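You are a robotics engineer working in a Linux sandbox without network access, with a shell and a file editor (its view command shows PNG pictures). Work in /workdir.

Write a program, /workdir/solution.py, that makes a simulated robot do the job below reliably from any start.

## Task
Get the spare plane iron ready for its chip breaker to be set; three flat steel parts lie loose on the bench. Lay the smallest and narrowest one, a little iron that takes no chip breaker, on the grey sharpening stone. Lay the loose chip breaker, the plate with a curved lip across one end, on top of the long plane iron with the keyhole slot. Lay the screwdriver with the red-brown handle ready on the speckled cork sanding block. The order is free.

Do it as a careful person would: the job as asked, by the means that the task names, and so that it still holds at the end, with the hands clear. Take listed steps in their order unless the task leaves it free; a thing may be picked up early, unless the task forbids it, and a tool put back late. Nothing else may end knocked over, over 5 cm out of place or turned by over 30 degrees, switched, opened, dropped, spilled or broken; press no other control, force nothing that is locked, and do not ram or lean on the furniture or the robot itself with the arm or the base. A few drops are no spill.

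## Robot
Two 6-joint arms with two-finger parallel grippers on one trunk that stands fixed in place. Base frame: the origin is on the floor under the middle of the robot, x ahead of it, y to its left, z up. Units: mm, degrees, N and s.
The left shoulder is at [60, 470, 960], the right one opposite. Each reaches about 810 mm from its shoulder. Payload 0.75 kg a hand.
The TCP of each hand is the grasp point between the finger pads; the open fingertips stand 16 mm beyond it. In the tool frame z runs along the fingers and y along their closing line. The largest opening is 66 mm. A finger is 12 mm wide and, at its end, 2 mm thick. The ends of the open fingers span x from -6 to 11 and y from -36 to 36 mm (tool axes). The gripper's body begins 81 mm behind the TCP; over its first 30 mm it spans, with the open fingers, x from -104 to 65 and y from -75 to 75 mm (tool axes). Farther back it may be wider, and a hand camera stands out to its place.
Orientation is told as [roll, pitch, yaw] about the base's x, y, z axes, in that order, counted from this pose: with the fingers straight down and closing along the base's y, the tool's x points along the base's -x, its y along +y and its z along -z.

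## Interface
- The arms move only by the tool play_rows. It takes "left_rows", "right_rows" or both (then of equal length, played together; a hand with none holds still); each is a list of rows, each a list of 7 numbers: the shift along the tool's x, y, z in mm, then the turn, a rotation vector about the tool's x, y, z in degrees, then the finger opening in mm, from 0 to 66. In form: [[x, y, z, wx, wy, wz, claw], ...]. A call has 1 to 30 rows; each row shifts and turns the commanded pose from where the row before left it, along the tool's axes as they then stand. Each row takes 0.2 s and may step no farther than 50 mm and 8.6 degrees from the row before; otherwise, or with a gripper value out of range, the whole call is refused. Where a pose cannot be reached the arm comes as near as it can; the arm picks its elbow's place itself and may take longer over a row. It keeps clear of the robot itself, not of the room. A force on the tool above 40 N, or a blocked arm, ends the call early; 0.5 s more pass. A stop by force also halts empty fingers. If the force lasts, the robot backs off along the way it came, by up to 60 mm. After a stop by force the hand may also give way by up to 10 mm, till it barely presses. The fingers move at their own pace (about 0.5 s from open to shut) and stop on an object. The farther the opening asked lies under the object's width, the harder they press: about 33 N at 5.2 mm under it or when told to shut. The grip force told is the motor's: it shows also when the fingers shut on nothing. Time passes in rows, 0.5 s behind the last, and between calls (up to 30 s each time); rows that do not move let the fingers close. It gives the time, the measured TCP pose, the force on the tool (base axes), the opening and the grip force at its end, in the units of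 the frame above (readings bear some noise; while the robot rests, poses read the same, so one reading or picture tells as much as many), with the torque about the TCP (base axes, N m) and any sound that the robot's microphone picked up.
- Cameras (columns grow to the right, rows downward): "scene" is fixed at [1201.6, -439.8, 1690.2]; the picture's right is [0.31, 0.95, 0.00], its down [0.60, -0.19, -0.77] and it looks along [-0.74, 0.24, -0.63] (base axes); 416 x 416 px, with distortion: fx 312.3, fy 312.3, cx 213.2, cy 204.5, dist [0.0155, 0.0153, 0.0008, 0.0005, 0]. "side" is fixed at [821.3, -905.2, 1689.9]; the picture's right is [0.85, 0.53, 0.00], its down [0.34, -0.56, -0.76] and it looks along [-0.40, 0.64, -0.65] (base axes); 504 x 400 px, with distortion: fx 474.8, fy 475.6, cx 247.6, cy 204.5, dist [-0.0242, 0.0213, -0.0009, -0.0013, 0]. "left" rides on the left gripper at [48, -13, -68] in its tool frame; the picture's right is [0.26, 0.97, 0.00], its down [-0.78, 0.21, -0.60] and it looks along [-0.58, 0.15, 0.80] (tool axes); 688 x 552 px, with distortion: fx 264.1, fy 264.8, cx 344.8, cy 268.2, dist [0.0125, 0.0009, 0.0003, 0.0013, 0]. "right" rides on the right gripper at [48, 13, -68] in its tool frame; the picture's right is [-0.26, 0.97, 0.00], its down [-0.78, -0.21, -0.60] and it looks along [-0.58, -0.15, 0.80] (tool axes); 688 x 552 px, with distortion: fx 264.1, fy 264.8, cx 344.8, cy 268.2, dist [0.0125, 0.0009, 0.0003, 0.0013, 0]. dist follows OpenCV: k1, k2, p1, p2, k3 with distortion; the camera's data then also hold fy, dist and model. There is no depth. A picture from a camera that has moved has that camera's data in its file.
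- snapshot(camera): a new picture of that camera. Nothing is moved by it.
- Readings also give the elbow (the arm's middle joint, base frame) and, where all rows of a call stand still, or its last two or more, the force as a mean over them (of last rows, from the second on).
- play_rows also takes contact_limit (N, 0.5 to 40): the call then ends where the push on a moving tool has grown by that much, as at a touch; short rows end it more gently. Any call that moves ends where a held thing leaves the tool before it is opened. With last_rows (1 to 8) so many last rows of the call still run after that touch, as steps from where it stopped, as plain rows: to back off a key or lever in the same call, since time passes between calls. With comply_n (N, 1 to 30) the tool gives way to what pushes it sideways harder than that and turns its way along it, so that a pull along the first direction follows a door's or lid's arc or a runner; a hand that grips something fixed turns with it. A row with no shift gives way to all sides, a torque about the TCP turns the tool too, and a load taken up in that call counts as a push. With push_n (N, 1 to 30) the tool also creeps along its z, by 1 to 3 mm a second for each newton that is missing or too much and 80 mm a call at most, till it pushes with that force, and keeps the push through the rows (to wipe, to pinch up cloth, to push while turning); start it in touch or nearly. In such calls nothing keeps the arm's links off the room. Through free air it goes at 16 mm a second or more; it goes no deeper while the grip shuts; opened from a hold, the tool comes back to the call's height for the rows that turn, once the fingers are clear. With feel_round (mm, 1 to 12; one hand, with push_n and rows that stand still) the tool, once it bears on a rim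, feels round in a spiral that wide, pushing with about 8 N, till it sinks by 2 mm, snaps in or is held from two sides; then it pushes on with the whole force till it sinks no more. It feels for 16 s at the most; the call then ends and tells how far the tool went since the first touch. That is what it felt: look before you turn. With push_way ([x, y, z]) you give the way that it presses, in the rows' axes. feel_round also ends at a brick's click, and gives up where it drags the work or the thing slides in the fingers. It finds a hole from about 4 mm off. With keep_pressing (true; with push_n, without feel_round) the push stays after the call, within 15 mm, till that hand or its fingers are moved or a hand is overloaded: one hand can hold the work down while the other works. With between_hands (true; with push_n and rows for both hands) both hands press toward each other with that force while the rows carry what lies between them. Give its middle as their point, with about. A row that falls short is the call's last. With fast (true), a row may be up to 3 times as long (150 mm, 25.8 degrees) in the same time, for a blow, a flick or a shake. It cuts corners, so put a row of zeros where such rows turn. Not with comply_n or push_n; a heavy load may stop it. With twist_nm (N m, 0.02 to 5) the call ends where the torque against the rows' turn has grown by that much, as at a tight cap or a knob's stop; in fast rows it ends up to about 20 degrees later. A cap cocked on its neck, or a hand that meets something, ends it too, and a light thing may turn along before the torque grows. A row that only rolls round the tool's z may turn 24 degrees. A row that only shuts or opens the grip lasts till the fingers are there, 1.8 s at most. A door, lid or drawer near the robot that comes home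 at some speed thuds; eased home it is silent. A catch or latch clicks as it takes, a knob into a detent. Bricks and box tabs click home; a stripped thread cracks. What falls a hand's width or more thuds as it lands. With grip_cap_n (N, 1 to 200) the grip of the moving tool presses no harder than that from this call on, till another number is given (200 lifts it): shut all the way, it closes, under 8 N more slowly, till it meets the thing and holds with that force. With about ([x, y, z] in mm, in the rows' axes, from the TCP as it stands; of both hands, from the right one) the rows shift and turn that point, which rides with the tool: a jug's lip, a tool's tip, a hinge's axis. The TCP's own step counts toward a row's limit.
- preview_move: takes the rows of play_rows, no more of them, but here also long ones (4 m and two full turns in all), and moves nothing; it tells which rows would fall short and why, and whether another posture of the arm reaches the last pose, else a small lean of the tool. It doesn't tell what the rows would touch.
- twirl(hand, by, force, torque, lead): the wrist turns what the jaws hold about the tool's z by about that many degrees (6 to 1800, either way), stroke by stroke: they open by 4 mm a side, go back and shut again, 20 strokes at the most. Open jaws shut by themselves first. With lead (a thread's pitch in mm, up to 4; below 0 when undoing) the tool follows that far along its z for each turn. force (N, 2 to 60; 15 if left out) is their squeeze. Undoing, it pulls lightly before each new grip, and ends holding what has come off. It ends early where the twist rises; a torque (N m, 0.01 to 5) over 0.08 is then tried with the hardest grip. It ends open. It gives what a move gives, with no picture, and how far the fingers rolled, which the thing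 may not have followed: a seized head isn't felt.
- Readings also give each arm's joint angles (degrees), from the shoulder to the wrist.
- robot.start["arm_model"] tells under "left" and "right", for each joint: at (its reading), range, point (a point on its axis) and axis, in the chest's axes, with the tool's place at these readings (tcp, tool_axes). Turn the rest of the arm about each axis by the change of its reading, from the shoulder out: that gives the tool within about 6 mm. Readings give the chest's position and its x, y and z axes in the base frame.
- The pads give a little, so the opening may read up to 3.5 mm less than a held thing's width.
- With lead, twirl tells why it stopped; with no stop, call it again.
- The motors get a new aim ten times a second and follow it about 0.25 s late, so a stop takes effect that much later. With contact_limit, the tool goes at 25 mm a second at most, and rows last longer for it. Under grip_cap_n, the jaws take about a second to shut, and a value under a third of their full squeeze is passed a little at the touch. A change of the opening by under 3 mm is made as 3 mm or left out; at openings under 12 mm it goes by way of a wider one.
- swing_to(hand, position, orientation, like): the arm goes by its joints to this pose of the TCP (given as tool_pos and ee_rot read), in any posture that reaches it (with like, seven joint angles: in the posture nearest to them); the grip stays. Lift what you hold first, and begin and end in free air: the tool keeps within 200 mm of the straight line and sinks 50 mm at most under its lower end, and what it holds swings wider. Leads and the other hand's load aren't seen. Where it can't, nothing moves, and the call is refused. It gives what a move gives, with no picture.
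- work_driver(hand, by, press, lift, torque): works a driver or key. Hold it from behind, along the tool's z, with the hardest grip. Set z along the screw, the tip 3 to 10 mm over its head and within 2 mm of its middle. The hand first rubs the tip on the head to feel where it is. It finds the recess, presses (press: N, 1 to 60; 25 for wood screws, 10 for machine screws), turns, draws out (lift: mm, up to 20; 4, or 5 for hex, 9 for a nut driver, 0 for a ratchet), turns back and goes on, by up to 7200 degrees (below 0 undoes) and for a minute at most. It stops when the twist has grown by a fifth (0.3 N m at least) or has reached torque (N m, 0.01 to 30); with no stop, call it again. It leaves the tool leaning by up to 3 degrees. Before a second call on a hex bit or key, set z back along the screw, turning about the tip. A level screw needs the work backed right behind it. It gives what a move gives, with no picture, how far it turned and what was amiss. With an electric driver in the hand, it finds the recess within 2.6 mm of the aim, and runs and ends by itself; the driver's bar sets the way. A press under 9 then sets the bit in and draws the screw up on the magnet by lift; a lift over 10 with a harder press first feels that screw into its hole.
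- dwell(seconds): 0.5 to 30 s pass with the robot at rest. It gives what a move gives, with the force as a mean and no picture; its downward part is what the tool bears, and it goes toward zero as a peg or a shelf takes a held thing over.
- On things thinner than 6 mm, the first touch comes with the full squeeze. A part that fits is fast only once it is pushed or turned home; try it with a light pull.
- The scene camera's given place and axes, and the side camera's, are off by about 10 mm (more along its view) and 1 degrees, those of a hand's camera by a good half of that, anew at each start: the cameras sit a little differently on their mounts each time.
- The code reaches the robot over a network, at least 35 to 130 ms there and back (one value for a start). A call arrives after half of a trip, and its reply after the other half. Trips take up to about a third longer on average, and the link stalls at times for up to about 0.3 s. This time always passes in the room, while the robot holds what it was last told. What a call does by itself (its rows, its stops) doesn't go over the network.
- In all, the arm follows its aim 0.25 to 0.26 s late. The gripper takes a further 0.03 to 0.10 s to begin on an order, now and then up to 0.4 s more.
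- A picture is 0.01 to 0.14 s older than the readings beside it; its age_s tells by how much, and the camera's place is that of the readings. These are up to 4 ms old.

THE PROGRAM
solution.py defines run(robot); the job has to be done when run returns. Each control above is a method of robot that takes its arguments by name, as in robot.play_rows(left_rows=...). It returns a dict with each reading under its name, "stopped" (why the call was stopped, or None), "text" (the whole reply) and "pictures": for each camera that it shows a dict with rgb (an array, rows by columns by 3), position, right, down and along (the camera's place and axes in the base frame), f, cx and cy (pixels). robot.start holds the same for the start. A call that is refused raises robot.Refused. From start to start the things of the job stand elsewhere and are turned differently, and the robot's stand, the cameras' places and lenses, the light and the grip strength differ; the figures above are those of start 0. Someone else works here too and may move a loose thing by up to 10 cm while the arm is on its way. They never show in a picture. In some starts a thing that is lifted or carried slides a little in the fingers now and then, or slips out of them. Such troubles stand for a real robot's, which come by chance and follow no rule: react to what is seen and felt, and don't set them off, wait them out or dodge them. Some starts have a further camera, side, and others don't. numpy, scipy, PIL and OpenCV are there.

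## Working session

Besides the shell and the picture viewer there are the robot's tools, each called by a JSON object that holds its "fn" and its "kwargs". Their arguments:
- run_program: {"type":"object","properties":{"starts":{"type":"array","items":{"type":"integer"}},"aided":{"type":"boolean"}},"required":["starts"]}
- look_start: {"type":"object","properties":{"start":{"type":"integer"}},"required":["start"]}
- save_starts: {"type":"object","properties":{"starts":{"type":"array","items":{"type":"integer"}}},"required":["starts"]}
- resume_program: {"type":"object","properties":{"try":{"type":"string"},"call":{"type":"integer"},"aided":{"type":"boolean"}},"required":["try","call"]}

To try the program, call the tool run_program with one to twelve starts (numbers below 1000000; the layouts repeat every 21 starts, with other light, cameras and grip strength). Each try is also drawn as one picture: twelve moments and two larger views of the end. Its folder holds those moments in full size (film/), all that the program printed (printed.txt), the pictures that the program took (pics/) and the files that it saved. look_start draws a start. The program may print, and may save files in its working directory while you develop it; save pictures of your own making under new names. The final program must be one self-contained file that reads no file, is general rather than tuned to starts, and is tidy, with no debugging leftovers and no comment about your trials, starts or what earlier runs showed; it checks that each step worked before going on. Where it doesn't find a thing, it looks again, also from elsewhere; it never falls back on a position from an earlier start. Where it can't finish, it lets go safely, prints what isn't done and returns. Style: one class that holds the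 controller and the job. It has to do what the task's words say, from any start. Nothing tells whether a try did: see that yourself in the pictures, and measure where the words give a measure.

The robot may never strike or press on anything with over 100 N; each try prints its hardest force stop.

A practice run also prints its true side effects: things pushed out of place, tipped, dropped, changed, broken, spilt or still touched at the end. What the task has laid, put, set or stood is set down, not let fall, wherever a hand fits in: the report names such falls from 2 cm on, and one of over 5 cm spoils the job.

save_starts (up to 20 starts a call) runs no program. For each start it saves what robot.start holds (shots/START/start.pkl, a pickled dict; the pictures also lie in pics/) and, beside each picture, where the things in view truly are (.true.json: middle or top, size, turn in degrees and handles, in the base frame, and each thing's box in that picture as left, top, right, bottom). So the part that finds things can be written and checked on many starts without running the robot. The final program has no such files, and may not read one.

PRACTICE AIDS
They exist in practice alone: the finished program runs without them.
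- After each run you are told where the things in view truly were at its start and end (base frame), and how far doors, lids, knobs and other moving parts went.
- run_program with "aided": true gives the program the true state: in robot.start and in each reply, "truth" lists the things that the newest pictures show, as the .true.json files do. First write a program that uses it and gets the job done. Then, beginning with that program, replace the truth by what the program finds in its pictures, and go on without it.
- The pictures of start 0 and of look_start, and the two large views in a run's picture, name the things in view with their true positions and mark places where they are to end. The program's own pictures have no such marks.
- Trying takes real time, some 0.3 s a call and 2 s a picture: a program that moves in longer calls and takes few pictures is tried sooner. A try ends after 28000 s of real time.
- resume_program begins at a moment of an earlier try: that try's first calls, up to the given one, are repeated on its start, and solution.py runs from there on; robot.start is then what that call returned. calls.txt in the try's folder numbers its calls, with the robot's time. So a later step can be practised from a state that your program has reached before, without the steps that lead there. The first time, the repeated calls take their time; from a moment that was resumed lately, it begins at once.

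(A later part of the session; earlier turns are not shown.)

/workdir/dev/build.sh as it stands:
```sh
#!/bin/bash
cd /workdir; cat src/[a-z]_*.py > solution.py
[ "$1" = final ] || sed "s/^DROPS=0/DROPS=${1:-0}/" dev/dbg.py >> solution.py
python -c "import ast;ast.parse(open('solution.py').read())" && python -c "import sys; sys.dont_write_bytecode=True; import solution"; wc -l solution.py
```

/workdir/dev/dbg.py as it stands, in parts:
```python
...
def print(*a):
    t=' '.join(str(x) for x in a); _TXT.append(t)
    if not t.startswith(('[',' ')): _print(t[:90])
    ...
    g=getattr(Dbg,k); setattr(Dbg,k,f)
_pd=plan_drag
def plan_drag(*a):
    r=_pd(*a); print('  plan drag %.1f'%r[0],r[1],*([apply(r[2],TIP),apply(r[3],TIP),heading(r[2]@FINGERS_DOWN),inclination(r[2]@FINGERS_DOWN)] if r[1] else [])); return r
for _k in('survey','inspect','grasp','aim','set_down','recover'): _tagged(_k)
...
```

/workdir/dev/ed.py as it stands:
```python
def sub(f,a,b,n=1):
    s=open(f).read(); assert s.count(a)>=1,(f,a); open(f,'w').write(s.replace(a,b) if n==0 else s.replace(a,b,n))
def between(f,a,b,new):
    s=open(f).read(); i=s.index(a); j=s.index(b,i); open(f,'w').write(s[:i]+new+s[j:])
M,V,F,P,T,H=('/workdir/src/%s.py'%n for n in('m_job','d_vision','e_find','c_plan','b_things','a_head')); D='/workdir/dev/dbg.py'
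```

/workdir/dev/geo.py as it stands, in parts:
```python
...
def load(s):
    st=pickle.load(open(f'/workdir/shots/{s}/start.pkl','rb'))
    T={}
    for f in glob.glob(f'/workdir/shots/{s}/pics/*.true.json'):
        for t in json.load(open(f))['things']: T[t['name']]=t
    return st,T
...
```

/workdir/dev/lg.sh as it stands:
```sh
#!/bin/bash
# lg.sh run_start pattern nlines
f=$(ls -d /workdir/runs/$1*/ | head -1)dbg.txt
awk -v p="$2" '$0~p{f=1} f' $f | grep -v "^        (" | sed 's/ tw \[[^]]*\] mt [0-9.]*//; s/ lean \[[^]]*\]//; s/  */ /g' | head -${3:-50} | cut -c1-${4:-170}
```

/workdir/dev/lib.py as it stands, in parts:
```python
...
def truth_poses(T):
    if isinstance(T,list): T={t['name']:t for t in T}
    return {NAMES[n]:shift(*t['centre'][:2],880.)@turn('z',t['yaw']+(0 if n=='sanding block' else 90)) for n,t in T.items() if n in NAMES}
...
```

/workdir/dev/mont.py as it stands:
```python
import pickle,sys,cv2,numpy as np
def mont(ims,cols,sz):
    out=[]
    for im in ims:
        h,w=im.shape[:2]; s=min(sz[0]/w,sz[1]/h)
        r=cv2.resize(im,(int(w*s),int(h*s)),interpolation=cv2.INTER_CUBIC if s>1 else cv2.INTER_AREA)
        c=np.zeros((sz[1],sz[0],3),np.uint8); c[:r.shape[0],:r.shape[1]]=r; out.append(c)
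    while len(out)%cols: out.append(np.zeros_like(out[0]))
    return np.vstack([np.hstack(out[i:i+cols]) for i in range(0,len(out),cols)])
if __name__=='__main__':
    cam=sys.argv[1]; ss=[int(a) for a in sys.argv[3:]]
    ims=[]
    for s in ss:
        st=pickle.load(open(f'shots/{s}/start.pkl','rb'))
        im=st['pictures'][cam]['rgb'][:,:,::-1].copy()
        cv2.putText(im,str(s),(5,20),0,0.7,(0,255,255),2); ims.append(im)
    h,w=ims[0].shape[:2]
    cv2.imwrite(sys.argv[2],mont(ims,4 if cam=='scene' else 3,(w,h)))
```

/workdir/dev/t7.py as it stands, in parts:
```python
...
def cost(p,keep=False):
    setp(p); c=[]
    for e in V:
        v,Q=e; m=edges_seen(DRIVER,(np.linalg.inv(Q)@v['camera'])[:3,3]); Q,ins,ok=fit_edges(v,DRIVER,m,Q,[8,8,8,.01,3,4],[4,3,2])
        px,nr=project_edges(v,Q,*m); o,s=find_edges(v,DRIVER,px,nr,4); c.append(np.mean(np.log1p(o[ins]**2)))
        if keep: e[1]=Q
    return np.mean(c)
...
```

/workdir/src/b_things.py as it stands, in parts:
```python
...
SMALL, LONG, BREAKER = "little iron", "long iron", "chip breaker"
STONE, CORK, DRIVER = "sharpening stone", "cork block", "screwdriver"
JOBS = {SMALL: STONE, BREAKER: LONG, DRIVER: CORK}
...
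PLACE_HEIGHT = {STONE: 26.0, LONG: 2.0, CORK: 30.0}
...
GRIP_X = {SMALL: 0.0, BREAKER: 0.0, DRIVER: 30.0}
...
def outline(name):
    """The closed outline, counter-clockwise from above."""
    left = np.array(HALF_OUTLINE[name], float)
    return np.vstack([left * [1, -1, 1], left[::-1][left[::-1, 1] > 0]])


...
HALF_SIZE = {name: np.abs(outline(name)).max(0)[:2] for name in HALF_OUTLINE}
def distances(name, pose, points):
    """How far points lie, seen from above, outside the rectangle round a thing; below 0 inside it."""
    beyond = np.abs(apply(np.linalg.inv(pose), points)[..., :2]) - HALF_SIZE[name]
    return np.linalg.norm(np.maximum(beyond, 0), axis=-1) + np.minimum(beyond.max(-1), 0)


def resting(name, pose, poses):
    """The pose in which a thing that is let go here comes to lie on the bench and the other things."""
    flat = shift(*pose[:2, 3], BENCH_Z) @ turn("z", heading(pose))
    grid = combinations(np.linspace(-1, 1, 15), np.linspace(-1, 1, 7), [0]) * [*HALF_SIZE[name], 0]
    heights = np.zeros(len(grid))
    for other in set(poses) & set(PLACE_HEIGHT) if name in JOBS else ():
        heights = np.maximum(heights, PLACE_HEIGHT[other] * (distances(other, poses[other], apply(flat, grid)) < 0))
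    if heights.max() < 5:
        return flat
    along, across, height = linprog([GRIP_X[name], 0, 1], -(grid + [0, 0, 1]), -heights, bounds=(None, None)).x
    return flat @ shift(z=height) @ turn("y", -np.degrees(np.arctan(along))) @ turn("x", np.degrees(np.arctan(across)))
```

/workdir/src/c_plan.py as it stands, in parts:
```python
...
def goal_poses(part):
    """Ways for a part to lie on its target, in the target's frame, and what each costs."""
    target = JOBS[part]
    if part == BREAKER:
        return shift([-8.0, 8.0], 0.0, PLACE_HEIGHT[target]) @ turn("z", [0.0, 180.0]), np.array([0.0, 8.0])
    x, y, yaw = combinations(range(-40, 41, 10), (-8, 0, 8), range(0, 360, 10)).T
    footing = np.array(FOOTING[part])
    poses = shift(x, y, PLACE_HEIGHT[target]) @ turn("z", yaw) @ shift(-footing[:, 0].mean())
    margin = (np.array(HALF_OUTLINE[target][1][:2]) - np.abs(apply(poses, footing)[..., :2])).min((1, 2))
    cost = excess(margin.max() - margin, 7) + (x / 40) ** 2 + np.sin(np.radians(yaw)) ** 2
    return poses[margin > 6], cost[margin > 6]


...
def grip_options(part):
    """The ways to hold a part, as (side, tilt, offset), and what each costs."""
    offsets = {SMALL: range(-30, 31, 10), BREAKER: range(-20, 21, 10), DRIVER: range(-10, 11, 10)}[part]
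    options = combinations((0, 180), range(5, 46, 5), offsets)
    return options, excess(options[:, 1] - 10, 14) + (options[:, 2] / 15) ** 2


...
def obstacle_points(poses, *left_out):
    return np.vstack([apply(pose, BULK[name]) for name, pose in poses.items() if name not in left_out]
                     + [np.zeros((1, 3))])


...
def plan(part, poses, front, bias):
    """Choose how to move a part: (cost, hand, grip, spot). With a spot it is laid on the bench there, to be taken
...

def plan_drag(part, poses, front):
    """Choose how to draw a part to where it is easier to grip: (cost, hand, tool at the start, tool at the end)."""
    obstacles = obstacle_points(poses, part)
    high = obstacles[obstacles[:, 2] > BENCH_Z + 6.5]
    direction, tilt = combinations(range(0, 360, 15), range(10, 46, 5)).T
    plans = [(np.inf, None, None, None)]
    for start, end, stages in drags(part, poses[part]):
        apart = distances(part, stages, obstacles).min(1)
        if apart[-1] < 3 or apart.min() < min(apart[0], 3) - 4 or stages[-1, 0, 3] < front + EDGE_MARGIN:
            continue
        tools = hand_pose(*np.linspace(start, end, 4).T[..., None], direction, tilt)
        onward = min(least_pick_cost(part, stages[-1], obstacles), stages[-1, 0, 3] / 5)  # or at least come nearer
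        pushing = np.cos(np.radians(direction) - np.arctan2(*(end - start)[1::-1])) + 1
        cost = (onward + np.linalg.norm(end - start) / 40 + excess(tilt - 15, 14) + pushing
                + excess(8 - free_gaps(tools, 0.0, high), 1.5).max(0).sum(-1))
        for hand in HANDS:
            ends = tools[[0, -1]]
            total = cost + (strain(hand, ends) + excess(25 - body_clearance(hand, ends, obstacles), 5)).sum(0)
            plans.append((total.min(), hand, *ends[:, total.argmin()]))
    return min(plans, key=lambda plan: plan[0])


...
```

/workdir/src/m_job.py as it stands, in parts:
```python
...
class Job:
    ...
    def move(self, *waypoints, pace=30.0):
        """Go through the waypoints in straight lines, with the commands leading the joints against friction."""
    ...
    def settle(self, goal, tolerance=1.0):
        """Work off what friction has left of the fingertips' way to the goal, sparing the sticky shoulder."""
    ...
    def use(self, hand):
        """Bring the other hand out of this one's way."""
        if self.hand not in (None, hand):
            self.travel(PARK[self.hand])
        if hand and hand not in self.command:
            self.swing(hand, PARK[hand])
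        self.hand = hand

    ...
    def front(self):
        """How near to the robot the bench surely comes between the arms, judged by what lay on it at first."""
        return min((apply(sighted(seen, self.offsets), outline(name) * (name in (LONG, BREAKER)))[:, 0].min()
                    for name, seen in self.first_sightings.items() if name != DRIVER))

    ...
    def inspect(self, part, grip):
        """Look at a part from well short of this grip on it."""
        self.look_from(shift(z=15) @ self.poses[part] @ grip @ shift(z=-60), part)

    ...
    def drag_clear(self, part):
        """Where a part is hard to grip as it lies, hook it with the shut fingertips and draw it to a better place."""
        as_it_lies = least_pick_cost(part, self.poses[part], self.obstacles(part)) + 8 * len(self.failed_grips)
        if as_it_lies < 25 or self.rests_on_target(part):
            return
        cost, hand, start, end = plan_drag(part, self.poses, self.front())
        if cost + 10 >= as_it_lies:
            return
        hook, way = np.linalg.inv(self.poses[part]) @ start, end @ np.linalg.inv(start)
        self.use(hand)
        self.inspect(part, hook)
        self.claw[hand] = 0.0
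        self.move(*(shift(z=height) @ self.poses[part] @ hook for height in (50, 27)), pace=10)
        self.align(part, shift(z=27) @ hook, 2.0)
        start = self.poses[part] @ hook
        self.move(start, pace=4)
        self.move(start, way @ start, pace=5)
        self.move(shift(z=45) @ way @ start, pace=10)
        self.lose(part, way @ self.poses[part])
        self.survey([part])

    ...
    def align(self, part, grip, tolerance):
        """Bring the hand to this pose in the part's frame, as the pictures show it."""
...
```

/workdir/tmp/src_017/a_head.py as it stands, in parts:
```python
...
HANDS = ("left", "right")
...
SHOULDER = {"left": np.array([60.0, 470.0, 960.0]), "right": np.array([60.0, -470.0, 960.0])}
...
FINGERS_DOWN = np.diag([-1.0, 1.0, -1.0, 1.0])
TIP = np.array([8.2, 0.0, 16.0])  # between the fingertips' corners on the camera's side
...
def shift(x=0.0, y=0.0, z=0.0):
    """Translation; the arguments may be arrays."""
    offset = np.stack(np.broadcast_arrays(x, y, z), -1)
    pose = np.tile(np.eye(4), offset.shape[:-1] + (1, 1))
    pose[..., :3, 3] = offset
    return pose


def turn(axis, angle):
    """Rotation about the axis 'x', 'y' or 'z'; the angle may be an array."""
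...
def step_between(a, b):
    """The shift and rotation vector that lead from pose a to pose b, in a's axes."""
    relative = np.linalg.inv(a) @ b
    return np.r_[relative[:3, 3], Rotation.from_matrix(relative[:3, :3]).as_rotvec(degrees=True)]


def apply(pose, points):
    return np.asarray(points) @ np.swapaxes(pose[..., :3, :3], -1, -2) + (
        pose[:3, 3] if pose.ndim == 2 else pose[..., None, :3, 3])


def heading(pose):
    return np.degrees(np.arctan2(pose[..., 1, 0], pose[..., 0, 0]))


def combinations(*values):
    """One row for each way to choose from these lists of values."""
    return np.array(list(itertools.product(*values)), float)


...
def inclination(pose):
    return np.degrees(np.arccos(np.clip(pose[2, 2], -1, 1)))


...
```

```bash
cd /workdir/dev; python - <<'E'
from ed import *
sub(P,"    return poses[margin > 6], cost[margin > 6]","    return poses[margin > 3], cost[margin > 3]")
sub(P,"DRIVER: range(-10, 11, 10)}","DRIVER: range(-10, 21, 10)}")
E
cat > t43.py <<'E'
from lib import *
import sys
rng=np.random.default_rng(1)
d=lambda p:min(np.linalg.norm((p[:3,3]-SHOULDER[h])[:2]) for h in HANDS)
for name in sys.argv[1:]:
    name=eval(name); part=name if name in JOBS else [p for p in JOBS if JOBS[p]==name][0]; out=[]
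    for s in range(21):
        P0=truth_poses(load(s)[1]); front=min(apply(p,outline(n)*(n in(LONG,BREAKER)))[:,0].min() for n,p in P0.items() if n!=DRIVER)
        k=0
        for _ in range(40):
            P=dict(P0); a=rng.uniform(-1.2,1.2); P[name]=shift(*(rng.uniform(60,100)*np.array([np.cos(a),np.sin(a)])))@P0[name]
            if distances(name,P[name],obstacle_points(P,name)).min()<5 or d(P[name])<670: continue
            c,h,o,spot=plan(part,P,front,[]); out.append((int(d(P[name])),c,s,spot is not None)); k+=1
            if k==2: break
    print(name,' '.join('%d:%.0f%s'%(a,c,'r'*r) for a,c,s,r in sorted(out)),flush=True)
E
(python t43.py CORK LONG > ../tmp/o1 &  python t43.py SMALL STONE BREAKER DRIVER > ../tmp/o2; wait); cat ../tmp/o1 ../tmp/o2
```

```text
cork block 671:4 671:4 673:4 674:4 676:4 676:5 678:5 679:4 684:4 686:7 688:7 689:7 691:6 696:7 696:15r 699:6 699:16 700:8 705:8 708:7 711:7 716:7 716:9 719:9 723:8 725:11 725:17 728:18 731:13 733:12 733:13r 740:24 741:12 745:15 752:26 755:22r 767:18 786:33
long iron 671:8r 671:11 672:10r 672:11r 674:10r 675:11 676:15r 678:32r 680:11r 680:12r 681:11 682:11r 682:12r 683:10r 686:9r 687:11r 694:15 696:15r 699:12r 712:inf 714:inf 716:inf 720:36r 726:inf 733:inf
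little iron 670:12r 671:5 671:28r 671:inf 673:13 674:9 675:6 676:9 677:11 678:7 687:10 697:41r 699:25r 704:27r 718:8 719:8 751:15 752:inf
sharpening stone 670:4 670:7 673:9 674:7 674:17r 679:4 693:18r 696:18r 716:19r
chip breaker 
screwdriver 683:3 724:6
```

```bash
cd /workdir/dev; python - <<'E'
from ed import *
sub(P,"""        return shift([-8.0, 8.0], 0.0, PLACE_HEIGHT[target]) @ turn("z", [0.0, 180.0]), np.array([0.0, 8.0])""",
"""        x, yaw, cost = np.array([(-8, 0, 0), (-19, 0, 7), (8, 180, 8), (-12, 180, 12)], float).T
        return shift(x, 0.0, PLACE_HEIGHT[target]) @ turn("z", yaw), cost""")
sub(P,"BREAKER: range(-20, 21, 10)","BREAKER: (-38, -20, -10, 0, 10, 20, 32)")
sub(P,"def plan_drag(part, poses, front):\n    \"\"\"Choose how to draw a part to where it is easier to grip: (cost, hand, tool at the start, tool at the end).\"\"\"",
"def plan_drags(part, poses, front):\n    \"\"\"Ways to draw a part to where it is easier to grip, best first: (cost, hand, tool at the start and at the end).\"\"\"")
sub(P,"    plans = [(np.inf, None, None, None)]\n","    plans = []\n")
sub(P,"""            plans.append((total.min(), hand, *ends[:, total.argmin()]))
    return min(plans, key=lambda plan: plan[0])""","""            plans.append((total.min(), hand, *ends[:, total.argmin()]))
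    return sorted(plans, key=lambda plan: plan[0])""")
between(M,"        cost, hand, start, end = plan_drag(","        start = self.poses[part] @ hook\n",
'''        failed_drags = self.setbacks - len(self.failed_grips)
        plans = [plan for plan in plan_drags(part, self.poses, self.front())[4 * max(failed_drags, 0):]
                 if plan[0] + 10 + 10 * failed_drags < as_it_lies]
        if not plans:
            return
        _, hand, start, end = plans[0]
        hook, way = np.linalg.inv(self.poses[part]) @ start, end @ np.linalg.inv(start)
        self.use(hand)
        self.inspect(part, shift(x=GRIP_X[part] - apply(hook, TIP)[0]) @ hook)
        self.claw[hand] = 0.0
        self.move(*(shift(z=height) @ self.poses[part] @ hook for height in (60, 27)), pace=10)
        if part == DRIVER:  # there is room beside it, whereas a slot has to be met exactly
            self.settle(shift(z=27) @ self.poses[part] @ hook)
        else:
            self.align(part, shift(z=27) @ hook, 2.0)
''')
sub(D,"""_pd=plan_drag
def plan_drag(*a):
    r=_pd(*a); print('  plan drag %.1f'%r[0],r[1],*([apply(r[2],TIP),apply(r[3],TIP),heading(r[2]@FINGERS_DOWN),inclination(r[2]@FINGERS_DOWN)] if r[1] else [])); return r""",
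"""_pd=plan_drags
def plan_drags(*a):
    R=_pd(*a)
    for r in R[:1]: print('  plan drag %.1f'%r[0],r[1],apply(r[2],TIP),apply(r[3],TIP),'%.0f %.0f'%(heading(r[2]@FINGERS_DOWN),inclination(r[2]@FINGERS_DOWN)))
    return R""")
E
python t43.py LONG; cd ..; dev/lg.sh 020_start72 "DROP" 140 140 | grep -v "^ [cls][hoi][aotn][^k]" | grep -v "settle"
```

```text
long iron 670:12r 670:14r 671:12r 672:11r 672:12 673:11r 673:11r 673:17r 674:11r 674:11 676:12 677:10r 677:11r 678:11r 678:17r 681:11r 682:9r 682:11r 683:14r 686:26r 688:9r 689:13r 694:12 695:inf 711:26r 711:inf 733:38r 742:inf
[ 24 32.9] DROP screwdriver l tip [616.7 277.3 917.3] dir 16 F [-4.7 1.2 -8.3] w 30.7
transfer failed: DROP
[ 26 35.0] == recover 
[ 27 36.4] == survey 
[ 29 39.4] see l tip [ 379.5 199.5 1146.4] dir -18 F [-15.9 12.9 -17.4] w 66.0
 cork bloc q1.00 at [650. 238.3 878.2 17. ] d [-1.1 0.4 0.6 0.6]
 screwdriv q0.91 at [ 647.9 284.8 897.5 -157.1] d [ 8.9 2.1 17.5 5.5]
 chip brea q1.00 at [489.9 173.7 881.5 89.8] d [ 0. -0.3 -0.3 0. ]
 plan screwdriver 3.1 left [180. 25. 10.] None
[ 29 39.4] == inspect screwdriver
[ 31 43.8] see l tip [572.5 297.2 955.7] dir 41 F [ 1.8 -1. 6.6] w 66.0
 cork bloc q0.90 at [650.1 237.1 879.6 16.7] d [-0.2 -1.2 1.4 -0.3]
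 screwdriv q0.80 at [ 645.3 284.3 896.3 -161. ] d [ 2.6 -1.2 -0.5 -1. ]
 plan screwdriver 0.5 left [180. 25. 10.] None
[ 31 43.8] == grasp screwdriver
 room [10. 10.]
[ 34 47.5] see l tip [599.2 300.2 929.6] dir 37 F [ 2.2 -0.7 4.7] w 51.0
 cork bloc q0.93 at [649.4 237.5 879.7 16.4] d [-0.6 0.6 0.1 -0.3]
 screwdriv q0.76 at [ 647.6 283.3 892.2 -163.1] d [-2. -1.6 -4. -0.4]
[ 36 49.1] see l tip [603.3 300.8 928.1] dir 35 F [-16.4 0.4 1.1] w 51.0
 cork bloc q0.90 at [649.6 237.7 879.7 16. ] d [ 0.3 0.2 0. -0.4]
 screwdriv q0.92 at [ 647.9 281.6 889. -165.5] d [ 0.1 -1.1 -3.5 0.6]
[ 38 50.7] see l tip [605.2 303.3 925.8] dir 32 F [-16.5 1.1 -1. ] w 51.0
 cork bloc q0.90 at [649.5 238. 879.8 15.8] d [-0.1 0.3 0.1 -0.2]
 screwdriv q0.88 at [ 647.8 282.2 888.6 -165.8] d [-0.1 -0.7 0.2 0.2]
 room [10. 10.]
[ 41 53.9] see l tip [608.6 284.8 906. ] dir 32 F [ 1.8 -1.8 4.2] w 51.0
 cork bloc q0.80 at [648.2 238.4 880. 15.5] d [-1.1 0.7 0.1 -0.3]
 screwdriv q0.93 at [ 649.2 280.8 886.8 -164.9] d [-1.2 0. -2.4 -0.2]
[ 43 56.2] see l tip [613.7 276.9 900.6] dir 33 F [-0.3 5.1 12.6] w 50.7
 cork bloc q0.83 at [648.2 238.4 879.8 15.5] d [ 0. -0. -0.2 0.1]
 screwdriv q0.92 at [ 649.6 279.8 885.5 -164.6] d [-0.3 -0.1 -1.6 0.4]
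[ 45 58.2] see l tip [614.2 277.1 900.3] dir 34 F [-1.4 9.2 16.8] w 50.2
 cork bloc q0.85 at [648.5 238.4 879.6 15.5] d [ 0.3 -0. -0.1 -0.1]
 screwdriv q0.91 at [ 649.4 279.5 885.3 -164.7] d [ 0.2 -0. -0.4 0.2]
[ 47 60.2] see l tip [616.5 274.9 900.8] dir 34 F [-19.6 8.8 10.5] w 50.7
 cork bloc q0.83 at [648.8 238.3 879.8 15.6] d [ 0.3 -0.2 0.2 0.2]
 screwdriv q0.87 at [ 650.1 279.8 886.2 -164.3] d [-0.6 0.7 0.7 -0.3]
[ 49 62.5] see l tip [618.6 274. 900.8] dir 35 F [-5.7 9.8 15.9] w 50.4
 cork bloc q0.83 at [648.9 238.4 879.8 15.6] d [ 0.1 0.1 -0. -0.1]
 screwdriv q0.92 at [ 650.5 279.2 885.9 -164.5] d [-0.3 0.3 -0.6 -0. ]
transfer failed: the fingers don't get down beside it
[ 49 62.5] == recover 
[ 50 64.7] == survey 
 plan screwdriver 7.7 left [180. 30. -10.] None
[ 50 64.7] == inspect screwdriver
[ 52 66.7] see l tip [596.5 304.8 938.8] dir 37 F [ 7.9 -1.4 2.9] w 66.0
 cork bloc q0.95 at [651.9 233.4 879.9 19.9] d [ 1.5 -5.6 0.1 4.3]
 screwdriv q0.96 at [ 646.5 282.7 891.1 -163.7] d [3.4 0.3 6.6 1.2]
 plan screwdriver 2.2 left [180. 30. -10.] None
[ 52 66.7] == grasp screwdriver
 room [10. 10.]
[ 55 70.6] see l tip [622.8 307.3 925.2] dir 38 F [ 3.4 -0.6 5.8] w 51.0
 cork bloc q0.90 at [651.2 234.1 879.7 20.1] d [-0.4 0.8 -0.2 0.2]
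 screwdriv q0.76 at [ 659. 281.6 881.4 -159.4] d [-12.8 -2.7 -9.1 -0.9]
[ 57 72.6] see l tip [630.6 302.1 914.3] dir 42 F [3.2 0.7 5.4] w 51.0
 cork bloc q0.91 at [650.4 234.2 879.9 20. ] d [-0.7 0.4 0.1 -0.2]
 screwdriv q0.82 at [ 659.3 281.9 881.4 -159.1] d [-0.3 -0.1 0.2 0.1]
 room [ 1.5 10. ]
[ 63 78.6] see l tip [637.2 290.4 897.6] dir 43 F [19. -2. 7.1] w 39.8
 cork bloc q0.91 at [651.4 234.6 879.8 18.7] d [ 1.1 0.1 -0. -1.2]
 screwdriv q0.83 at [ 651.9 281.3 885. -161.6] d [7.1 1. 3.9 0.4]
[ 69 84.3] see l tip [630.1 291.4 897.8] dir 40 F [11.8 1.4 9.6] w 41.6
 cork bloc q0.91 at [651.1 235.3 879.8 19.1] d [-0.1 0.7 -0.1 0.3]
 screwdriv q0.78 at [ 651.4 281.6 885.1 -162.3] d [ 0.4 -0.3 0.4 -0.1]
[ 75 89.6] see l tip [629.6 290.8 897.8] dir 40 F [ 9.9 -0.6 6.3] w 41.6
 cork bloc q0.91 at [650.8 235.2 879.9 19.1] d [-0.3 0.1 0.1 0. ]
 screwdriv q0.85 at [ 650.8 281.6 885.4 -162.2] d [0.7 0. 0.3 0. ]
[ 81 95.0] see l tip [628.1 290.9 897.7] dir 40 F [4.7 0.7 6.9] w 41.1
 cork bloc q0.91 at [650.8 235.5 879.8 18.8] d [ 0. 0.3 -0.1 -0.3]
 screwdriv q0.85 at [ 650.7 281.8 885.1 -162.2] d [-0. -0.3 -0. 0.1]
[ 84 97.9] see l tip [634.5 285.6 898.6] dir 40 F [-16.8 7.4 11.5] w 42.6
 cork bloc q0.90 at [651.2 235.8 880. 18.4] d [ 0.5 0.1 0.2 -0.4]
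 screwdriv q0.93 at [ 651.7 281.2 885.2 -161.8] d [-0.7 0.7 -0.5 0.4]
[ 86 99.8] see l tip [637. 283.8 898.2] dir 41 F [-16.2 8. 12.3] w 42.6
 cork bloc q0.85 at [646. 236.7 880.6 20. ] d [-4.6 2.5 0.6 1.6]
 screwdriv q0.85 at [ 652. 281.3 884.5 -161.7] d [-0.4 -0.4 -0.5 0.5]
[ 88 102.2] see l tip [638.8 282.1 898.1] dir 41 F [-20.4 7.5 12.8] w 42.6
 cork bloc q0.90 at [646.9 236.8 880.7 19.8] d [ 0.8 -0.2 0. -0.2]
 screwdriv q0.84 at [ 652.3 281.1 884.8 -161.2] d [-0.2 0.4 0. -0. ]
[ 90 104.8] see l tip [640.2 282. 897.6] dir 42 F [-8.1 8.9 16.9] w 41.6
 cork bloc q0.92 at [647.7 236.1 880.2 20.1] d [ 0.5 -0.9 -0.4 0.4]
 screwdriv q0.85 at [ 652.9 280.6 884.7 -161.4] d [-0.4 0.3 -0.6 -0.3]
transfer failed: the fingers don't get down beside it
[ 90 104.8] == recover 
[ 91 107.1] == survey 
 plan screwdriver 8.6 left [180. 5. 0.] [559.1 180. 105. ]
[ 91 107.1] == inspect screwdriver
[ 93 109.6] see l tip [607.6 313.5 943.7] dir 22 F [-12.6 -1.7 0.4] w 66.0
 cork bloc q0.93 at [652.6 230.1 877.3 21.8] d [ 2.6 -7.4 -2.9 1.6]
 screwdriv q0.97 at [ 651.8 279.4 887.7 -164.1] d [ 1.6 2.6 1.4 -0.3]
 plan screwdriver 5.6 left [180. 5. 0.] [549.5 180. 90. ]
[ 93 109.6] == grasp screwdriver
 room [10. 10.]
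[ 96 113.6] see l tip [619.7 302.3 921.3] dir 20 F [ 1.8 -0.3 6.7] w 51.0
 cork bloc q0.89 at [653.2 230.5 877.8 22.1] d [0.7 0.2 0.4 0.4]
 screwdriv q0.95 at [ 654.1 279.5 886.5 -163. ] d [-2.3 -0.3 -1. -0.4]
 room [10. 10.]
[ 98 115.5] see l tip [623. 283.8 901.9] dir 20 F [5.9 3.8 9.2] w 50.7
 cork bloc q0.85 at [653. 231.1 878.3 22.1] d [-0. 0.6 0.6 -0. ]
 screwdriv q0.98 at [ 653.9 278.3 884.8 -162.6] d [ 0.4 -0.5 -2. 0.5]
[100 117.7] see l tip [629.9 279.3 902. ] dir 22 F [-22.8 9.3 10.2] w 50.7
 cork bloc q0.86 at [652.8 231.1 878.5 21.5] d [-0.2 0.1 0.2 -0.7]
 screwdriv q0.81 at [ 657.3 275.2 879.2 -158.3] d [-2.9 -1.1 -6.5 -1. ]
[102 120.7] see l tip [636.2 273.3 902.1] dir 26 F [6.8 8. 8.8] w 50.7
 cork bloc q0.87 at [647.5 232.6 880.4 21.7] d [-4.3 3.3 1.9 0.2]
 screwdriv q0.91 at [ 653.9 278.1 885.6 -161.4] d [2.1 1.9 7.3 1.7]
[104 124.2] see l tip [634.3 268. 901.9] dir 23 F [-11.2 0.6 6.1] w 49.4
 cork bloc q0.86 at [652. 231.1 879. 21.2] d [ 3.6 -3. -1.4 -0.5]
 screwdriv q0.84 at [ 653.4 276.1 886.5 -162.1] d [ 1.1 1.7 -0.7 -0.3]
[106 126.7] see l tip [634.1 268.1 902. ] dir 22 F [-0.4 2.7 11.3] w 49.4
 cork bloc q0.83 at [651.9 231.2 879.2 21.1] d [-0. 0.1 0.1 -0.1]
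 screwdriv q0.91 at [ 653.4 275.6 886. -162.6] d [ 0.2 -0.1 -0.7 0.1]
transfer failed: the fingers don't get down beside it
[106 126.7] == recover 
[107 128.9] == survey 
 plan screwdriver 8.5 left [180. 30. 10.] None
[107 128.9] == inspect screwdriver
[109 131.4] see l tip [579.5 293.3 936.5] dir 39 F [11.3 -0.2 0.9] w 66.0
 cork bloc q0.93 at [650.6 228. 881. 22.6] d [-2.4 -2.5 1.8 1.5]
 screwdriv q0.84 at [ 643.6 275.3 891.3 -165.1] d [ 9.9 1.2 4.9 -2.7]
 plan screwdriver 6.0 left [180. 35. 10.] None
[109 131.4] == grasp screwdriver
 room [10. 10.]
[112 135.7] see l tip [600.7 294.9 925.7] dir 41 F [ 1.4 -1.4 3.3] w 51.0
 cork bloc q0.93 at [650.6 227.7 881.2 22.2] d [-0.1 -0.3 0.2 -0.4]
```

```bash
cd /workdir/dev; python - <<'E'
from ed import *
sub(T,"""    grid = combinations(np.linspace(-1, 1, 15), np.linspace(-1, 1, 7), [0]) * [*HALF_SIZE[name], 0]""",
"""    width = [0.0] if name == DRIVER else np.linspace(-1, 1, 7)  # what is round doesn't lean sideways
    grid = combinations(np.linspace(-1, 1, 15), width, [0]) * [*HALF_SIZE[name], 0]""")
E
python - <<'E'
from lib import *
P={CORK:shift(600,200,880)}
for x,y,a in ((690,200,0),(660,235,20),(600,245,0),(640,260,60)):
    R=resting(DRIVER,shift(x,y,880)@turn('z',a),P); print(R[:3,3],step_between(turn('z',a),R)[3:])
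E
cd ..; dev/build.sh 9
```

```text
[690.   200.   899.09] [ 0.   14.66  0.  ]
[660.   235.   903.33] [-0.   17.73 -0.  ]
[600. 245. 880.] [0. 0. 0.]
[640.   260.   899.09] [-0.   14.66  0.  ]
1511 solution.py
```

{"fn": "run_program", "kwargs": {"starts": [74,72,63,84,85], "aided": true}}

```text
start 74: the program ran to its end; ended at 180 s after 88 calls; force stops 0; side effects: sander was pushed out of place; picture: runs/021_start74/film.png
truly, at the start (base frame, mm): block plane iron middle [498.0, 40.0, 881.0], turned -135.0 degrees; diamond sharpening stone middle [590.0, -170.0, 893.0], turned 90.0 degrees; spare chip breaker middle [490.0, 173.0, 888.0], turned 0.0 degrees; spare iron middle [554.0, -32.0, 881.0], turned -63.0 degrees; chip breaker screwdriver middle [508.0, 289.0, 890.0], turned 85.0 degrees; sanding block middle [650.0, 177.0, 895.0], turned -121.0 degrees; spare chip breaker screw middle [490.0, 192.0, 883.0], turned to 179.9 degrees (shut 0.0, open 180.0); smoothing plane lateral lever middle [565.0, -415.0, 985.0], turned to 0.0 degrees (shut -24.0, open 24.0); smoothing plane cam lever middle [562.0, -438.0, 988.0], turned to -0.0 degrees (shut 0.0, open 95.0); beeswax block middle [610.0, 450.0, 891.0], turned 70.0 degrees; smoothing plane depth wheel middle [560.0, -446.0, 914.0], turned to 60.0 degrees (shut -120.0, open 240.0); smoothing plane iron middle [558.0, -459.0, 950.0], turned -8.0 degrees; smoothing plane middle [557.0, -466.0, 942.0], turned -8.0 degrees; smoothing plane lever cap middle [555.0, -485.0, 939.0], turned -8.0 degrees; smoothing plane chip breaker middle [555.0, -483.0, 932.0], turned -8.0 degrees
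truly, at the end (base frame, mm): block plane iron middle [498.0, 40.0, 881.0], turned -135.0 degrees; diamond sharpening stone middle [590.0, -170.0, 893.0], turned 90.0 degrees; spare chip breaker middle [490.0, 173.0, 888.0], turned 0.0 degrees; spare iron middle [554.0, -32.0, 881.0], turned -63.0 degrees; chip breaker screwdriver middle [616.0, 282.0, 890.0], turned 20.0 degrees; sanding block middle [553.0, 317.0, 895.0], turned -79.0 degrees; smoothing plane cam lever middle [562.0, -438.0, 988.0], turned to -0.0 degrees (shut 0.0, open 95.0); smoothing plane iron middle [558.0, -459.0, 950.0], turned -8.0 degrees; smoothing plane lever cap middle [555.0, -485.0, 939.0], turned -8.0 degrees; smoothing plane chip breaker middle [555.0, -483.0, 932.0], turned -8.0 degrees; smoothing plane middle [557.0, -466.0, 942.0], turned -8.0 degrees; smoothing plane depth wheel middle [560.0, -446.0, 914.0], turned to 60.0 degrees (shut -120.0, open 240.0); jack plane cam lever middle [663.0, -415.0, 988.0], turned to -0.0 degrees (shut 0.0, open 95.0); beeswax block middle [610.0, 450.0, 891.0], turned 70.0 degrees; jack plane iron middle [659.0, -435.0, 950.0], turned -9.0 degrees; jack plane lever cap middle [655.0, -461.0, 939.0], turned -9.0 degrees
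truly, parts that move: spare chip breaker screw turns from 0 (shut) to 180 (open) degrees: 179.9 at the start, 179.9 to 179.9 on the way, 179.9 at the end; smoothing plane lateral lever turns from -24 (shut) to 24 (open) degrees: 0 at the start, 0 to 0 on the way, 0 at the end; smoothing plane cam lever turns from 0 (shut) to 95 (open) degrees: -0 at the start, -0 to -0 on the way, -0 at the end; smoothing plane depth wheel turns from -120 (shut) to 240 (open) degrees: 60 at the start, 60 to 60 on the way, 60 at the end; jack plane cam lever turns from 0 (shut) to 95 (open) degrees: -0 at the start, -0 to -0 on the way, -0 at the end; short jack plane cam lever turns from 0 (shut) to 95 (open) degrees: -0 at the start, -0 to -0 on the way, -0 at the end; short jack plane depth wheel turns from -120 (shut) to 240 (open) degrees: 60 at the start, 60 to 60 on the way, 60 at the end; short jack plane lateral lever turns from -24 (shut) to 24 (open) degrees: 0 at the start, 0 to 0 on the way, 0 at the end
transfer failed: DROP
transfer failed: no hand finds a way to move it
transfer failed: no hand finds a way to move it
transfer failed: no hand finds a way to move it
transfer failed: no hand finds a way to move it
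transfer failed: no hand finds a way to move it
transfer failed: no hand finds a way to move it
transfer failed: no hand finds a way to move it
transfer failed: no hand finds a way to move it
transfer failed: no hand finds a way to move it
transfer failed: no hand finds a way to move it
transfer failed: no hand finds a way to move it
transfer failed: no hand finds a way to move it
transfer failed: no hand finds a way to move it
not done: screwdriver

start 72: the program ran to its end; ended at 139 s after 103 calls; force stops 0; side effects: none; picture: runs/021_start72/film.png
truly, at the start (base frame, mm): block plane iron middle [511.0, 39.0, 881.0], turned -117.0 degrees; diamond sharpening stone middle [609.0, -159.0, 893.0], turned -87.0 degrees; spare chip breaker middle [490.0, 173.0, 888.0], turned 0.0 degrees; spare iron middle [554.0, -32.0, 881.0], turned -63.0 degrees; chip breaker screwdriver middle [487.0, 450.0, 890.0], turned 165.0 degrees; sanding block middle [650.0, 238.0, 895.0], turned 17.0 degrees; spare chip breaker screw middle [490.0, 192.0, 883.0], turned to 179.9 degrees (shut 0.0, open 180.0); beeswax block middle [610.0, 450.0, 891.0], turned 70.0 degrees
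truly, at the end (base frame, mm): block plane iron middle [511.0, 39.0, 881.0], turned -117.0 degrees; diamond sharpening stone middle [609.0, -159.0, 893.0], turned -87.0 degrees; spare chip breaker middle [490.0, 173.0, 888.0], turned 0.0 degrees; spare iron middle [554.0, -32.0, 881.0], turned -63.0 degrees; chip breaker screwdriver middle [646.0, 187.0, 920.0], turned 95.0 degrees; sanding block middle [624.0, 186.0, 895.0], turned 25.0 degrees; smoothing plane cam lever middle [562.0, -438.0, 988.0], turned to -0.0 degrees (shut 0.0, open 95.0); smoothing plane iron middle [558.0, -459.0, 950.0], turned -8.0 degrees; smoothing plane lever cap middle [555.0, -485.0, 939.0], turned -8.0 degrees; smoothing plane chip breaker middle [555.0, -483.0, 932.0], turned -8.0 degrees; smoothing plane middle [557.0, -466.0, 942.0], turned -8.0 degrees; smoothing plane depth wheel middle [560.0, -446.0, 914.0], turned to 60.0 degrees (shut -120.0, open 240.0); jack plane cam lever middle [663.0, -415.0, 988.0], turned to -0.0 degrees (shut 0.0, open 95.0); beeswax block middle [610.0, 450.0, 891.0], turned 70.0 degrees; jack plane iron middle [659.0, -435.0, 950.0], turned -9.0 degrees; jack plane lever cap middle [655.0, -461.0, 939.0], turned -9.0 degrees
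truly, parts that move: spare chip breaker screw turns from 0 (shut) to 180 (open) degrees: 179.9 at the start, 179.9 to 179.9 on the way, 179.9 at the end; smoothing plane cam lever turns from 0 (shut) to 95 (open) degrees: -0 at the start, -0 to -0 on the way, -0 at the end; smoothing plane lateral lever turns from -24 (shut) to 24 (open) degrees: 0 at the start, 0 to 0 on the way, 0 at the end; smoothing plane depth wheel turns from -120 (shut) to 240 (open) degrees: 60 at the start, 60 to 60 on the way, 60 at the end; jack plane cam lever turns from 0 (shut) to 95 (open) degrees: -0 at the start, -0 to -0 on the way, -0 at the end; short jack plane lateral lever turns from -24 (shut) to 24 (open) degrees: 0 at the start, 0 to 0 on the way, 0 at the end; short jack plane cam lever turns from 0 (shut) to 95 (open) degrees: -0 at the start, -0 to -0 on the way, -0 at the end; short jack plane depth wheel turns from -120 (shut) to 240 (open) degrees: 60 at the start, 60 to 60 on the way, 60 at the end
transfer failed: DROP
transfer failed: DROP
done

start 63: the program ran to its end; ended at 192 s after 116 calls; force stops 0; side effects: none; picture: runs/021_start63/film.png
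truly, at the start (base frame, mm): block plane iron middle [514.0, -26.0, 881.0], turned -71.0 degrees; diamond sharpening stone middle [540.0, -220.0, 893.0], turned 90.0 degrees; spare chip breaker middle [440.0, 123.0, 888.0], turned 0.0 degrees; spare iron middle [504.0, -82.0, 883.0], turned -63.0 degrees; chip breaker screwdriver middle [651.0, 264.0, 890.0], turned 88.0 degrees; sanding block middle [538.0, 89.0, 895.0], turned -171.0 degrees; spare chip breaker screw middle [440.0, 142.0, 883.0], turned to 179.9 degrees (shut 0.0, open 180.0); beeswax block middle [560.0, 400.0, 891.0], turned 70.0 degrees; smoothing plane lateral lever middle [515.0, -465.0, 985.0], turned to 0.0 degrees (shut -24.0, open 24.0)
truly, at the end (base frame, mm): block plane iron middle [514.0, -26.0, 881.0], turned -71.0 degrees; diamond sharpening stone middle [540.0, -220.0, 893.0], turned 90.0 degrees; spare chip breaker middle [440.0, 123.0, 888.0], turned 0.0 degrees; spare iron middle [504.0, -82.0, 883.0], turned -63.0 degrees; chip breaker screwdriver middle [579.0, 69.0, 920.0], turned 81.0 degrees; sanding block middle [556.0, 71.0, 895.0], turned -169.0 degrees; smoothing plane lateral lever middle [515.0, -465.0, 985.0], turned to 0.0 degrees (shut -24.0, open 24.0); smoothing plane cam lever middle [512.0, -488.0, 988.0], turned to -0.0 degrees (shut 0.0, open 95.0); smoothing plane iron middle [508.0, -509.0, 950.0], turned -8.0 degrees; smoothing plane lever cap middle [505.0, -535.0, 939.0], turned -8.0 degrees; smoothing plane middle [507.0, -516.0, 942.0], turned -8.0 degrees; smoothing plane depth wheel middle [510.0, -496.0, 914.0], turned to 60.0 degrees (shut -120.0, open 240.0); smoothing plane chip breaker middle [505.0, -533.0, 932.0], turned -8.0 degrees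; jack plane cam lever middle [613.0, -465.0, 988.0], turned to -0.0 degrees (shut 0.0, open 95.0); jack plane lateral lever middle [616.0, -442.0, 986.0], turned to 0.0 degrees (shut -24.0, open 24.0); beeswax block middle [560.0, 400.0, 891.0], turned 70.0 degrees
truly, parts that move: spare chip breaker screw turns from 0 (shut) to 180 (open) degrees: 179.9 at the start, 179.9 to 179.9 on the way, 179.9 at the end; smoothing plane lateral lever turns from -24 (shut) to 24 (open) degrees: 0 at the start, 0 to 0 on the way, 0 at the end; smoothing plane cam lever turns from 0 (shut) to 95 (open) degrees: -0 at the start, -0 to -0 on the way, -0 at the end; jack plane cam lever turns from 0 (shut) to 95 (open) degrees: -0 at the start, -0 to -0 on the way, -0 at the end; jack plane lateral lever turns from -24 (shut) to 24 (open) degrees: 0 at the start, 0 to 0 on the way, 0 at the end; smoothing plane depth wheel turns from -120 (shut) to 240 (open) degrees: 60 at the start, 60 to 60 on the way, 60 at the end; jack plane depth wheel turns from -120 (shut) to 240 (open) degrees: 60 at the start, 60 to 60 on the way, 60 at the end; short jack plane cam lever turns from 0 (shut) to 95 (open) degrees: -0 at the start, -0 to -0 on the way, -0 at the end
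transfer failed: DROP
transfer failed: DROP
done

start 84: the program ran to its end; ended at 219 s after 144 calls; force stops 0; side effects: none; picture: runs/021_start84/film.png
truly, at the start (base frame, mm): block plane iron middle [514.0, -26.0, 881.0], turned -71.0 degrees; diamond sharpening stone middle [540.0, -220.0, 893.0], turned 90.0 degrees; spare chip breaker middle [440.0, 123.0, 888.0], turned 0.0 degrees; spare iron middle [504.0, -82.0, 883.0], turned -63.0 degrees; chip breaker screwdriver middle [651.0, 264.0, 890.0], turned 88.0 degrees; sanding block middle [538.0, 89.0, 895.0], turned -171.0 degrees; spare chip breaker screw middle [440.0, 142.0, 883.0], turned to 179.9 degrees (shut 0.0, open 180.0); beeswax block middle [560.0, 400.0, 891.0], turned 70.0 degrees; smoothing plane lateral lever middle [515.0, -465.0, 985.0], turned to 0.0 degrees (shut -24.0, open 24.0)
truly, at the end (base frame, mm): block plane iron middle [514.0, -26.0, 881.0], turned -71.0 degrees; diamond sharpening stone middle [540.0, -220.0, 893.0], turned 90.0 degrees; spare chip breaker middle [440.0, 123.0, 888.0], turned 0.0 degrees; spare iron middle [504.0, -82.0, 883.0], turned -63.0 degrees; chip breaker screwdriver middle [533.0, 64.0, 920.0], turned -85.0 degrees; sanding block middle [551.0, 61.0, 895.0], turned -155.0 degrees; smoothing plane lateral lever middle [515.0, -465.0, 985.0], turned to 0.0 degrees (shut -24.0, open 24.0); smoothing plane cam lever middle [512.0, -488.0, 988.0], turned to -0.0 degrees (shut 0.0, open 95.0); smoothing plane iron middle [508.0, -509.0, 950.0], turned -8.0 degrees; smoothing plane lever cap middle [505.0, -535.0, 939.0], turned -8.0 degrees; smoothing plane middle [507.0, -516.0, 942.0], turned -8.0 degrees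; smoothing plane depth wheel middle [510.0, -496.0, 914.0], turned to 60.0 degrees (shut -120.0, open 240.0); smoothing plane chip breaker middle [505.0, -533.0, 932.0], turned -8.0 degrees; jack plane cam lever middle [613.0, -465.0, 988.0], turned to -0.0 degrees (shut 0.0, open 95.0); beeswax block middle [560.0, 400.0, 891.0], turned 70.0 degrees; jack plane iron middle [609.0, -485.0, 950.0], turned -9.0 degrees
truly, parts that move: spare chip breaker screw turns from 0 (shut) to 180 (open) degrees: 179.9 at the start, 179.9 to 179.9 on the way, 179.9 at the end; smoothing plane lateral lever turns from -24 (shut) to 24 (open) degrees: 0 at the start, 0 to 0 on the way, 0 at the end; smoothing plane depth wheel turns from -120 (shut) to 240 (open) degrees: 60 at the start, 60 to 60 on the way, 60 at the end; jack plane depth wheel turns from -120 (shut) to 240 (open) degrees: 60 at the start, 60 to 60 on the way, 60 at the end; smoothing plane cam lever turns from 0 (shut) to 95 (open) degrees: -0 at the start, -0 to -0 on the way, -0 at the end; jack plane cam lever turns from 0 (shut) to 95 (open) degrees: -0 at the start, -0 to -0 on the way, -0 at the end; jack plane lateral lever turns from -24 (shut) to 24 (open) degrees: 0 at the start, 0 to 0 on the way, 0 at the end; short jack plane lateral lever turns from -24 (shut) to 24 (open) degrees: 0 at the start, 0 to 0 on the way, 0 at the end
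transfer failed: DROP
transfer failed: DROP
done

start 85: the program ran to its end; ended at 368 s after 202 calls; force stops 0; side effects: none; picture: runs/021_start85/film.png
truly, at the start (base frame, mm): block plane iron middle [499.0, -17.0, 881.0], turned -89.0 degrees; diamond sharpening stone middle [540.0, -220.0, 893.0], turned 90.0 degrees; spare chip breaker middle [440.0, 123.0, 888.0], turned 0.0 degrees; spare iron middle [504.0, -82.0, 881.0], turned -63.0 degrees; chip breaker screwdriver middle [519.0, 298.0, 890.0], turned 109.0 degrees; sanding block middle [584.0, 78.0, 895.0], turned 167.0 degrees; spare chip breaker screw middle [440.0, 142.0, 883.0], turned to 179.9 degrees (shut 0.0, open 180.0); smoothing plane lever cap middle [505.0, -535.0, 939.0], turned -8.0 degrees; smoothing plane chip breaker middle [505.0, -533.0, 932.0], turned -8.0 degrees; smoothing plane iron middle [508.0, -509.0, 950.0], turned -8.0 degrees; smoothing plane cam lever middle [512.0, -488.0, 988.0], turned to -0.0 degrees (shut 0.0, open 95.0); poplar batten middle [549.0, -636.0, 884.0], turned -7.0 degrees; smoothing plane middle [507.0, -516.0, 942.0], turned -8.0 degrees; jack plane lever cap middle [605.0, -511.0, 939.0], turned -9.0 degrees; jack plane chip breaker middle [606.0, -508.0, 933.0], turned -9.0 degrees; beeswax block middle [560.0, 400.0, 891.0], turned 70.0 degrees
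truly, at the end (base frame, mm): block plane iron middle [492.0, -29.0, 881.0], turned -77.0 degrees; diamond sharpening stone middle [540.0, -220.0, 893.0], turned 90.0 degrees; spare chip breaker middle [440.0, 123.0, 888.0], turned 0.0 degrees; spare iron middle [504.0, -82.0, 881.0], turned -63.0 degrees; chip breaker screwdriver middle [593.0, 68.0, 920.0], turned 69.0 degrees; sanding block middle [571.0, 76.0, 895.0], turned 169.0 degrees; smoothing plane cam lever middle [512.0, -488.0, 988.0], turned to -0.0 degrees (shut 0.0, open 95.0); smoothing plane iron middle [508.0, -509.0, 950.0], turned -8.0 degrees; smoothing plane lever cap middle [505.0, -535.0, 939.0], turned -8.0 degrees; smoothing plane middle [507.0, -516.0, 942.0], turned -8.0 degrees; smoothing plane depth wheel middle [510.0, -496.0, 914.0], turned to 60.0 degrees (shut -120.0, open 240.0); smoothing plane chip breaker middle [505.0, -533.0, 932.0], turned -8.0 degrees; jack plane cam lever middle [613.0, -465.0, 988.0], turned to -0.0 degrees (shut 0.0, open 95.0); beeswax block middle [560.0, 400.0, 891.0], turned 70.0 degrees; jack plane iron middle [609.0, -485.0, 950.0], turned -9.0 degrees; jack plane lever cap middle [605.0, -511.0, 939.0], turned -9.0 degrees
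truly, parts that move: spare chip breaker screw turns from 0 (shut) to 180 (open) degrees: 179.9 at the start, 179.9 to 179.9 on the way, 179.9 at the end; smoothing plane cam lever turns from 0 (shut) to 95 (open) degrees: -0 at the start, -0 to -0 on the way, -0 at the end; jack plane cam lever turns from 0 (shut) to 95 (open) degrees: -0 at the start, -0 to -0 on the way, -0 at the end; jack plane lateral lever turns from -24 (shut) to 24 (open) degrees: 0 at the start, 0 to 0 on the way, 0 at the end; smoothing plane lateral lever turns from -24 (shut) to 24 (open) degrees: 0 at the start, 0 to 0 on the way, 0 at the end; smoothing plane depth wheel turns from -120 (shut) to 240 (open) degrees: 60 at the start, 60 to 60 on the way, 60 at the end; short jack plane lateral lever turns from -24 (shut) to 24 (open) degrees: 0 at the start, 0 to 0 on the way, 0 at the end; short jack plane cam lever turns from 0 (shut) to 95 (open) degrees: -0 at the start, -0 to -0 on the way, -0 at the end
transfer failed: DROP
transfer failed: a pose was out of reach
transfer failed: it isn't where it was
transfer failed: DROP
done
```

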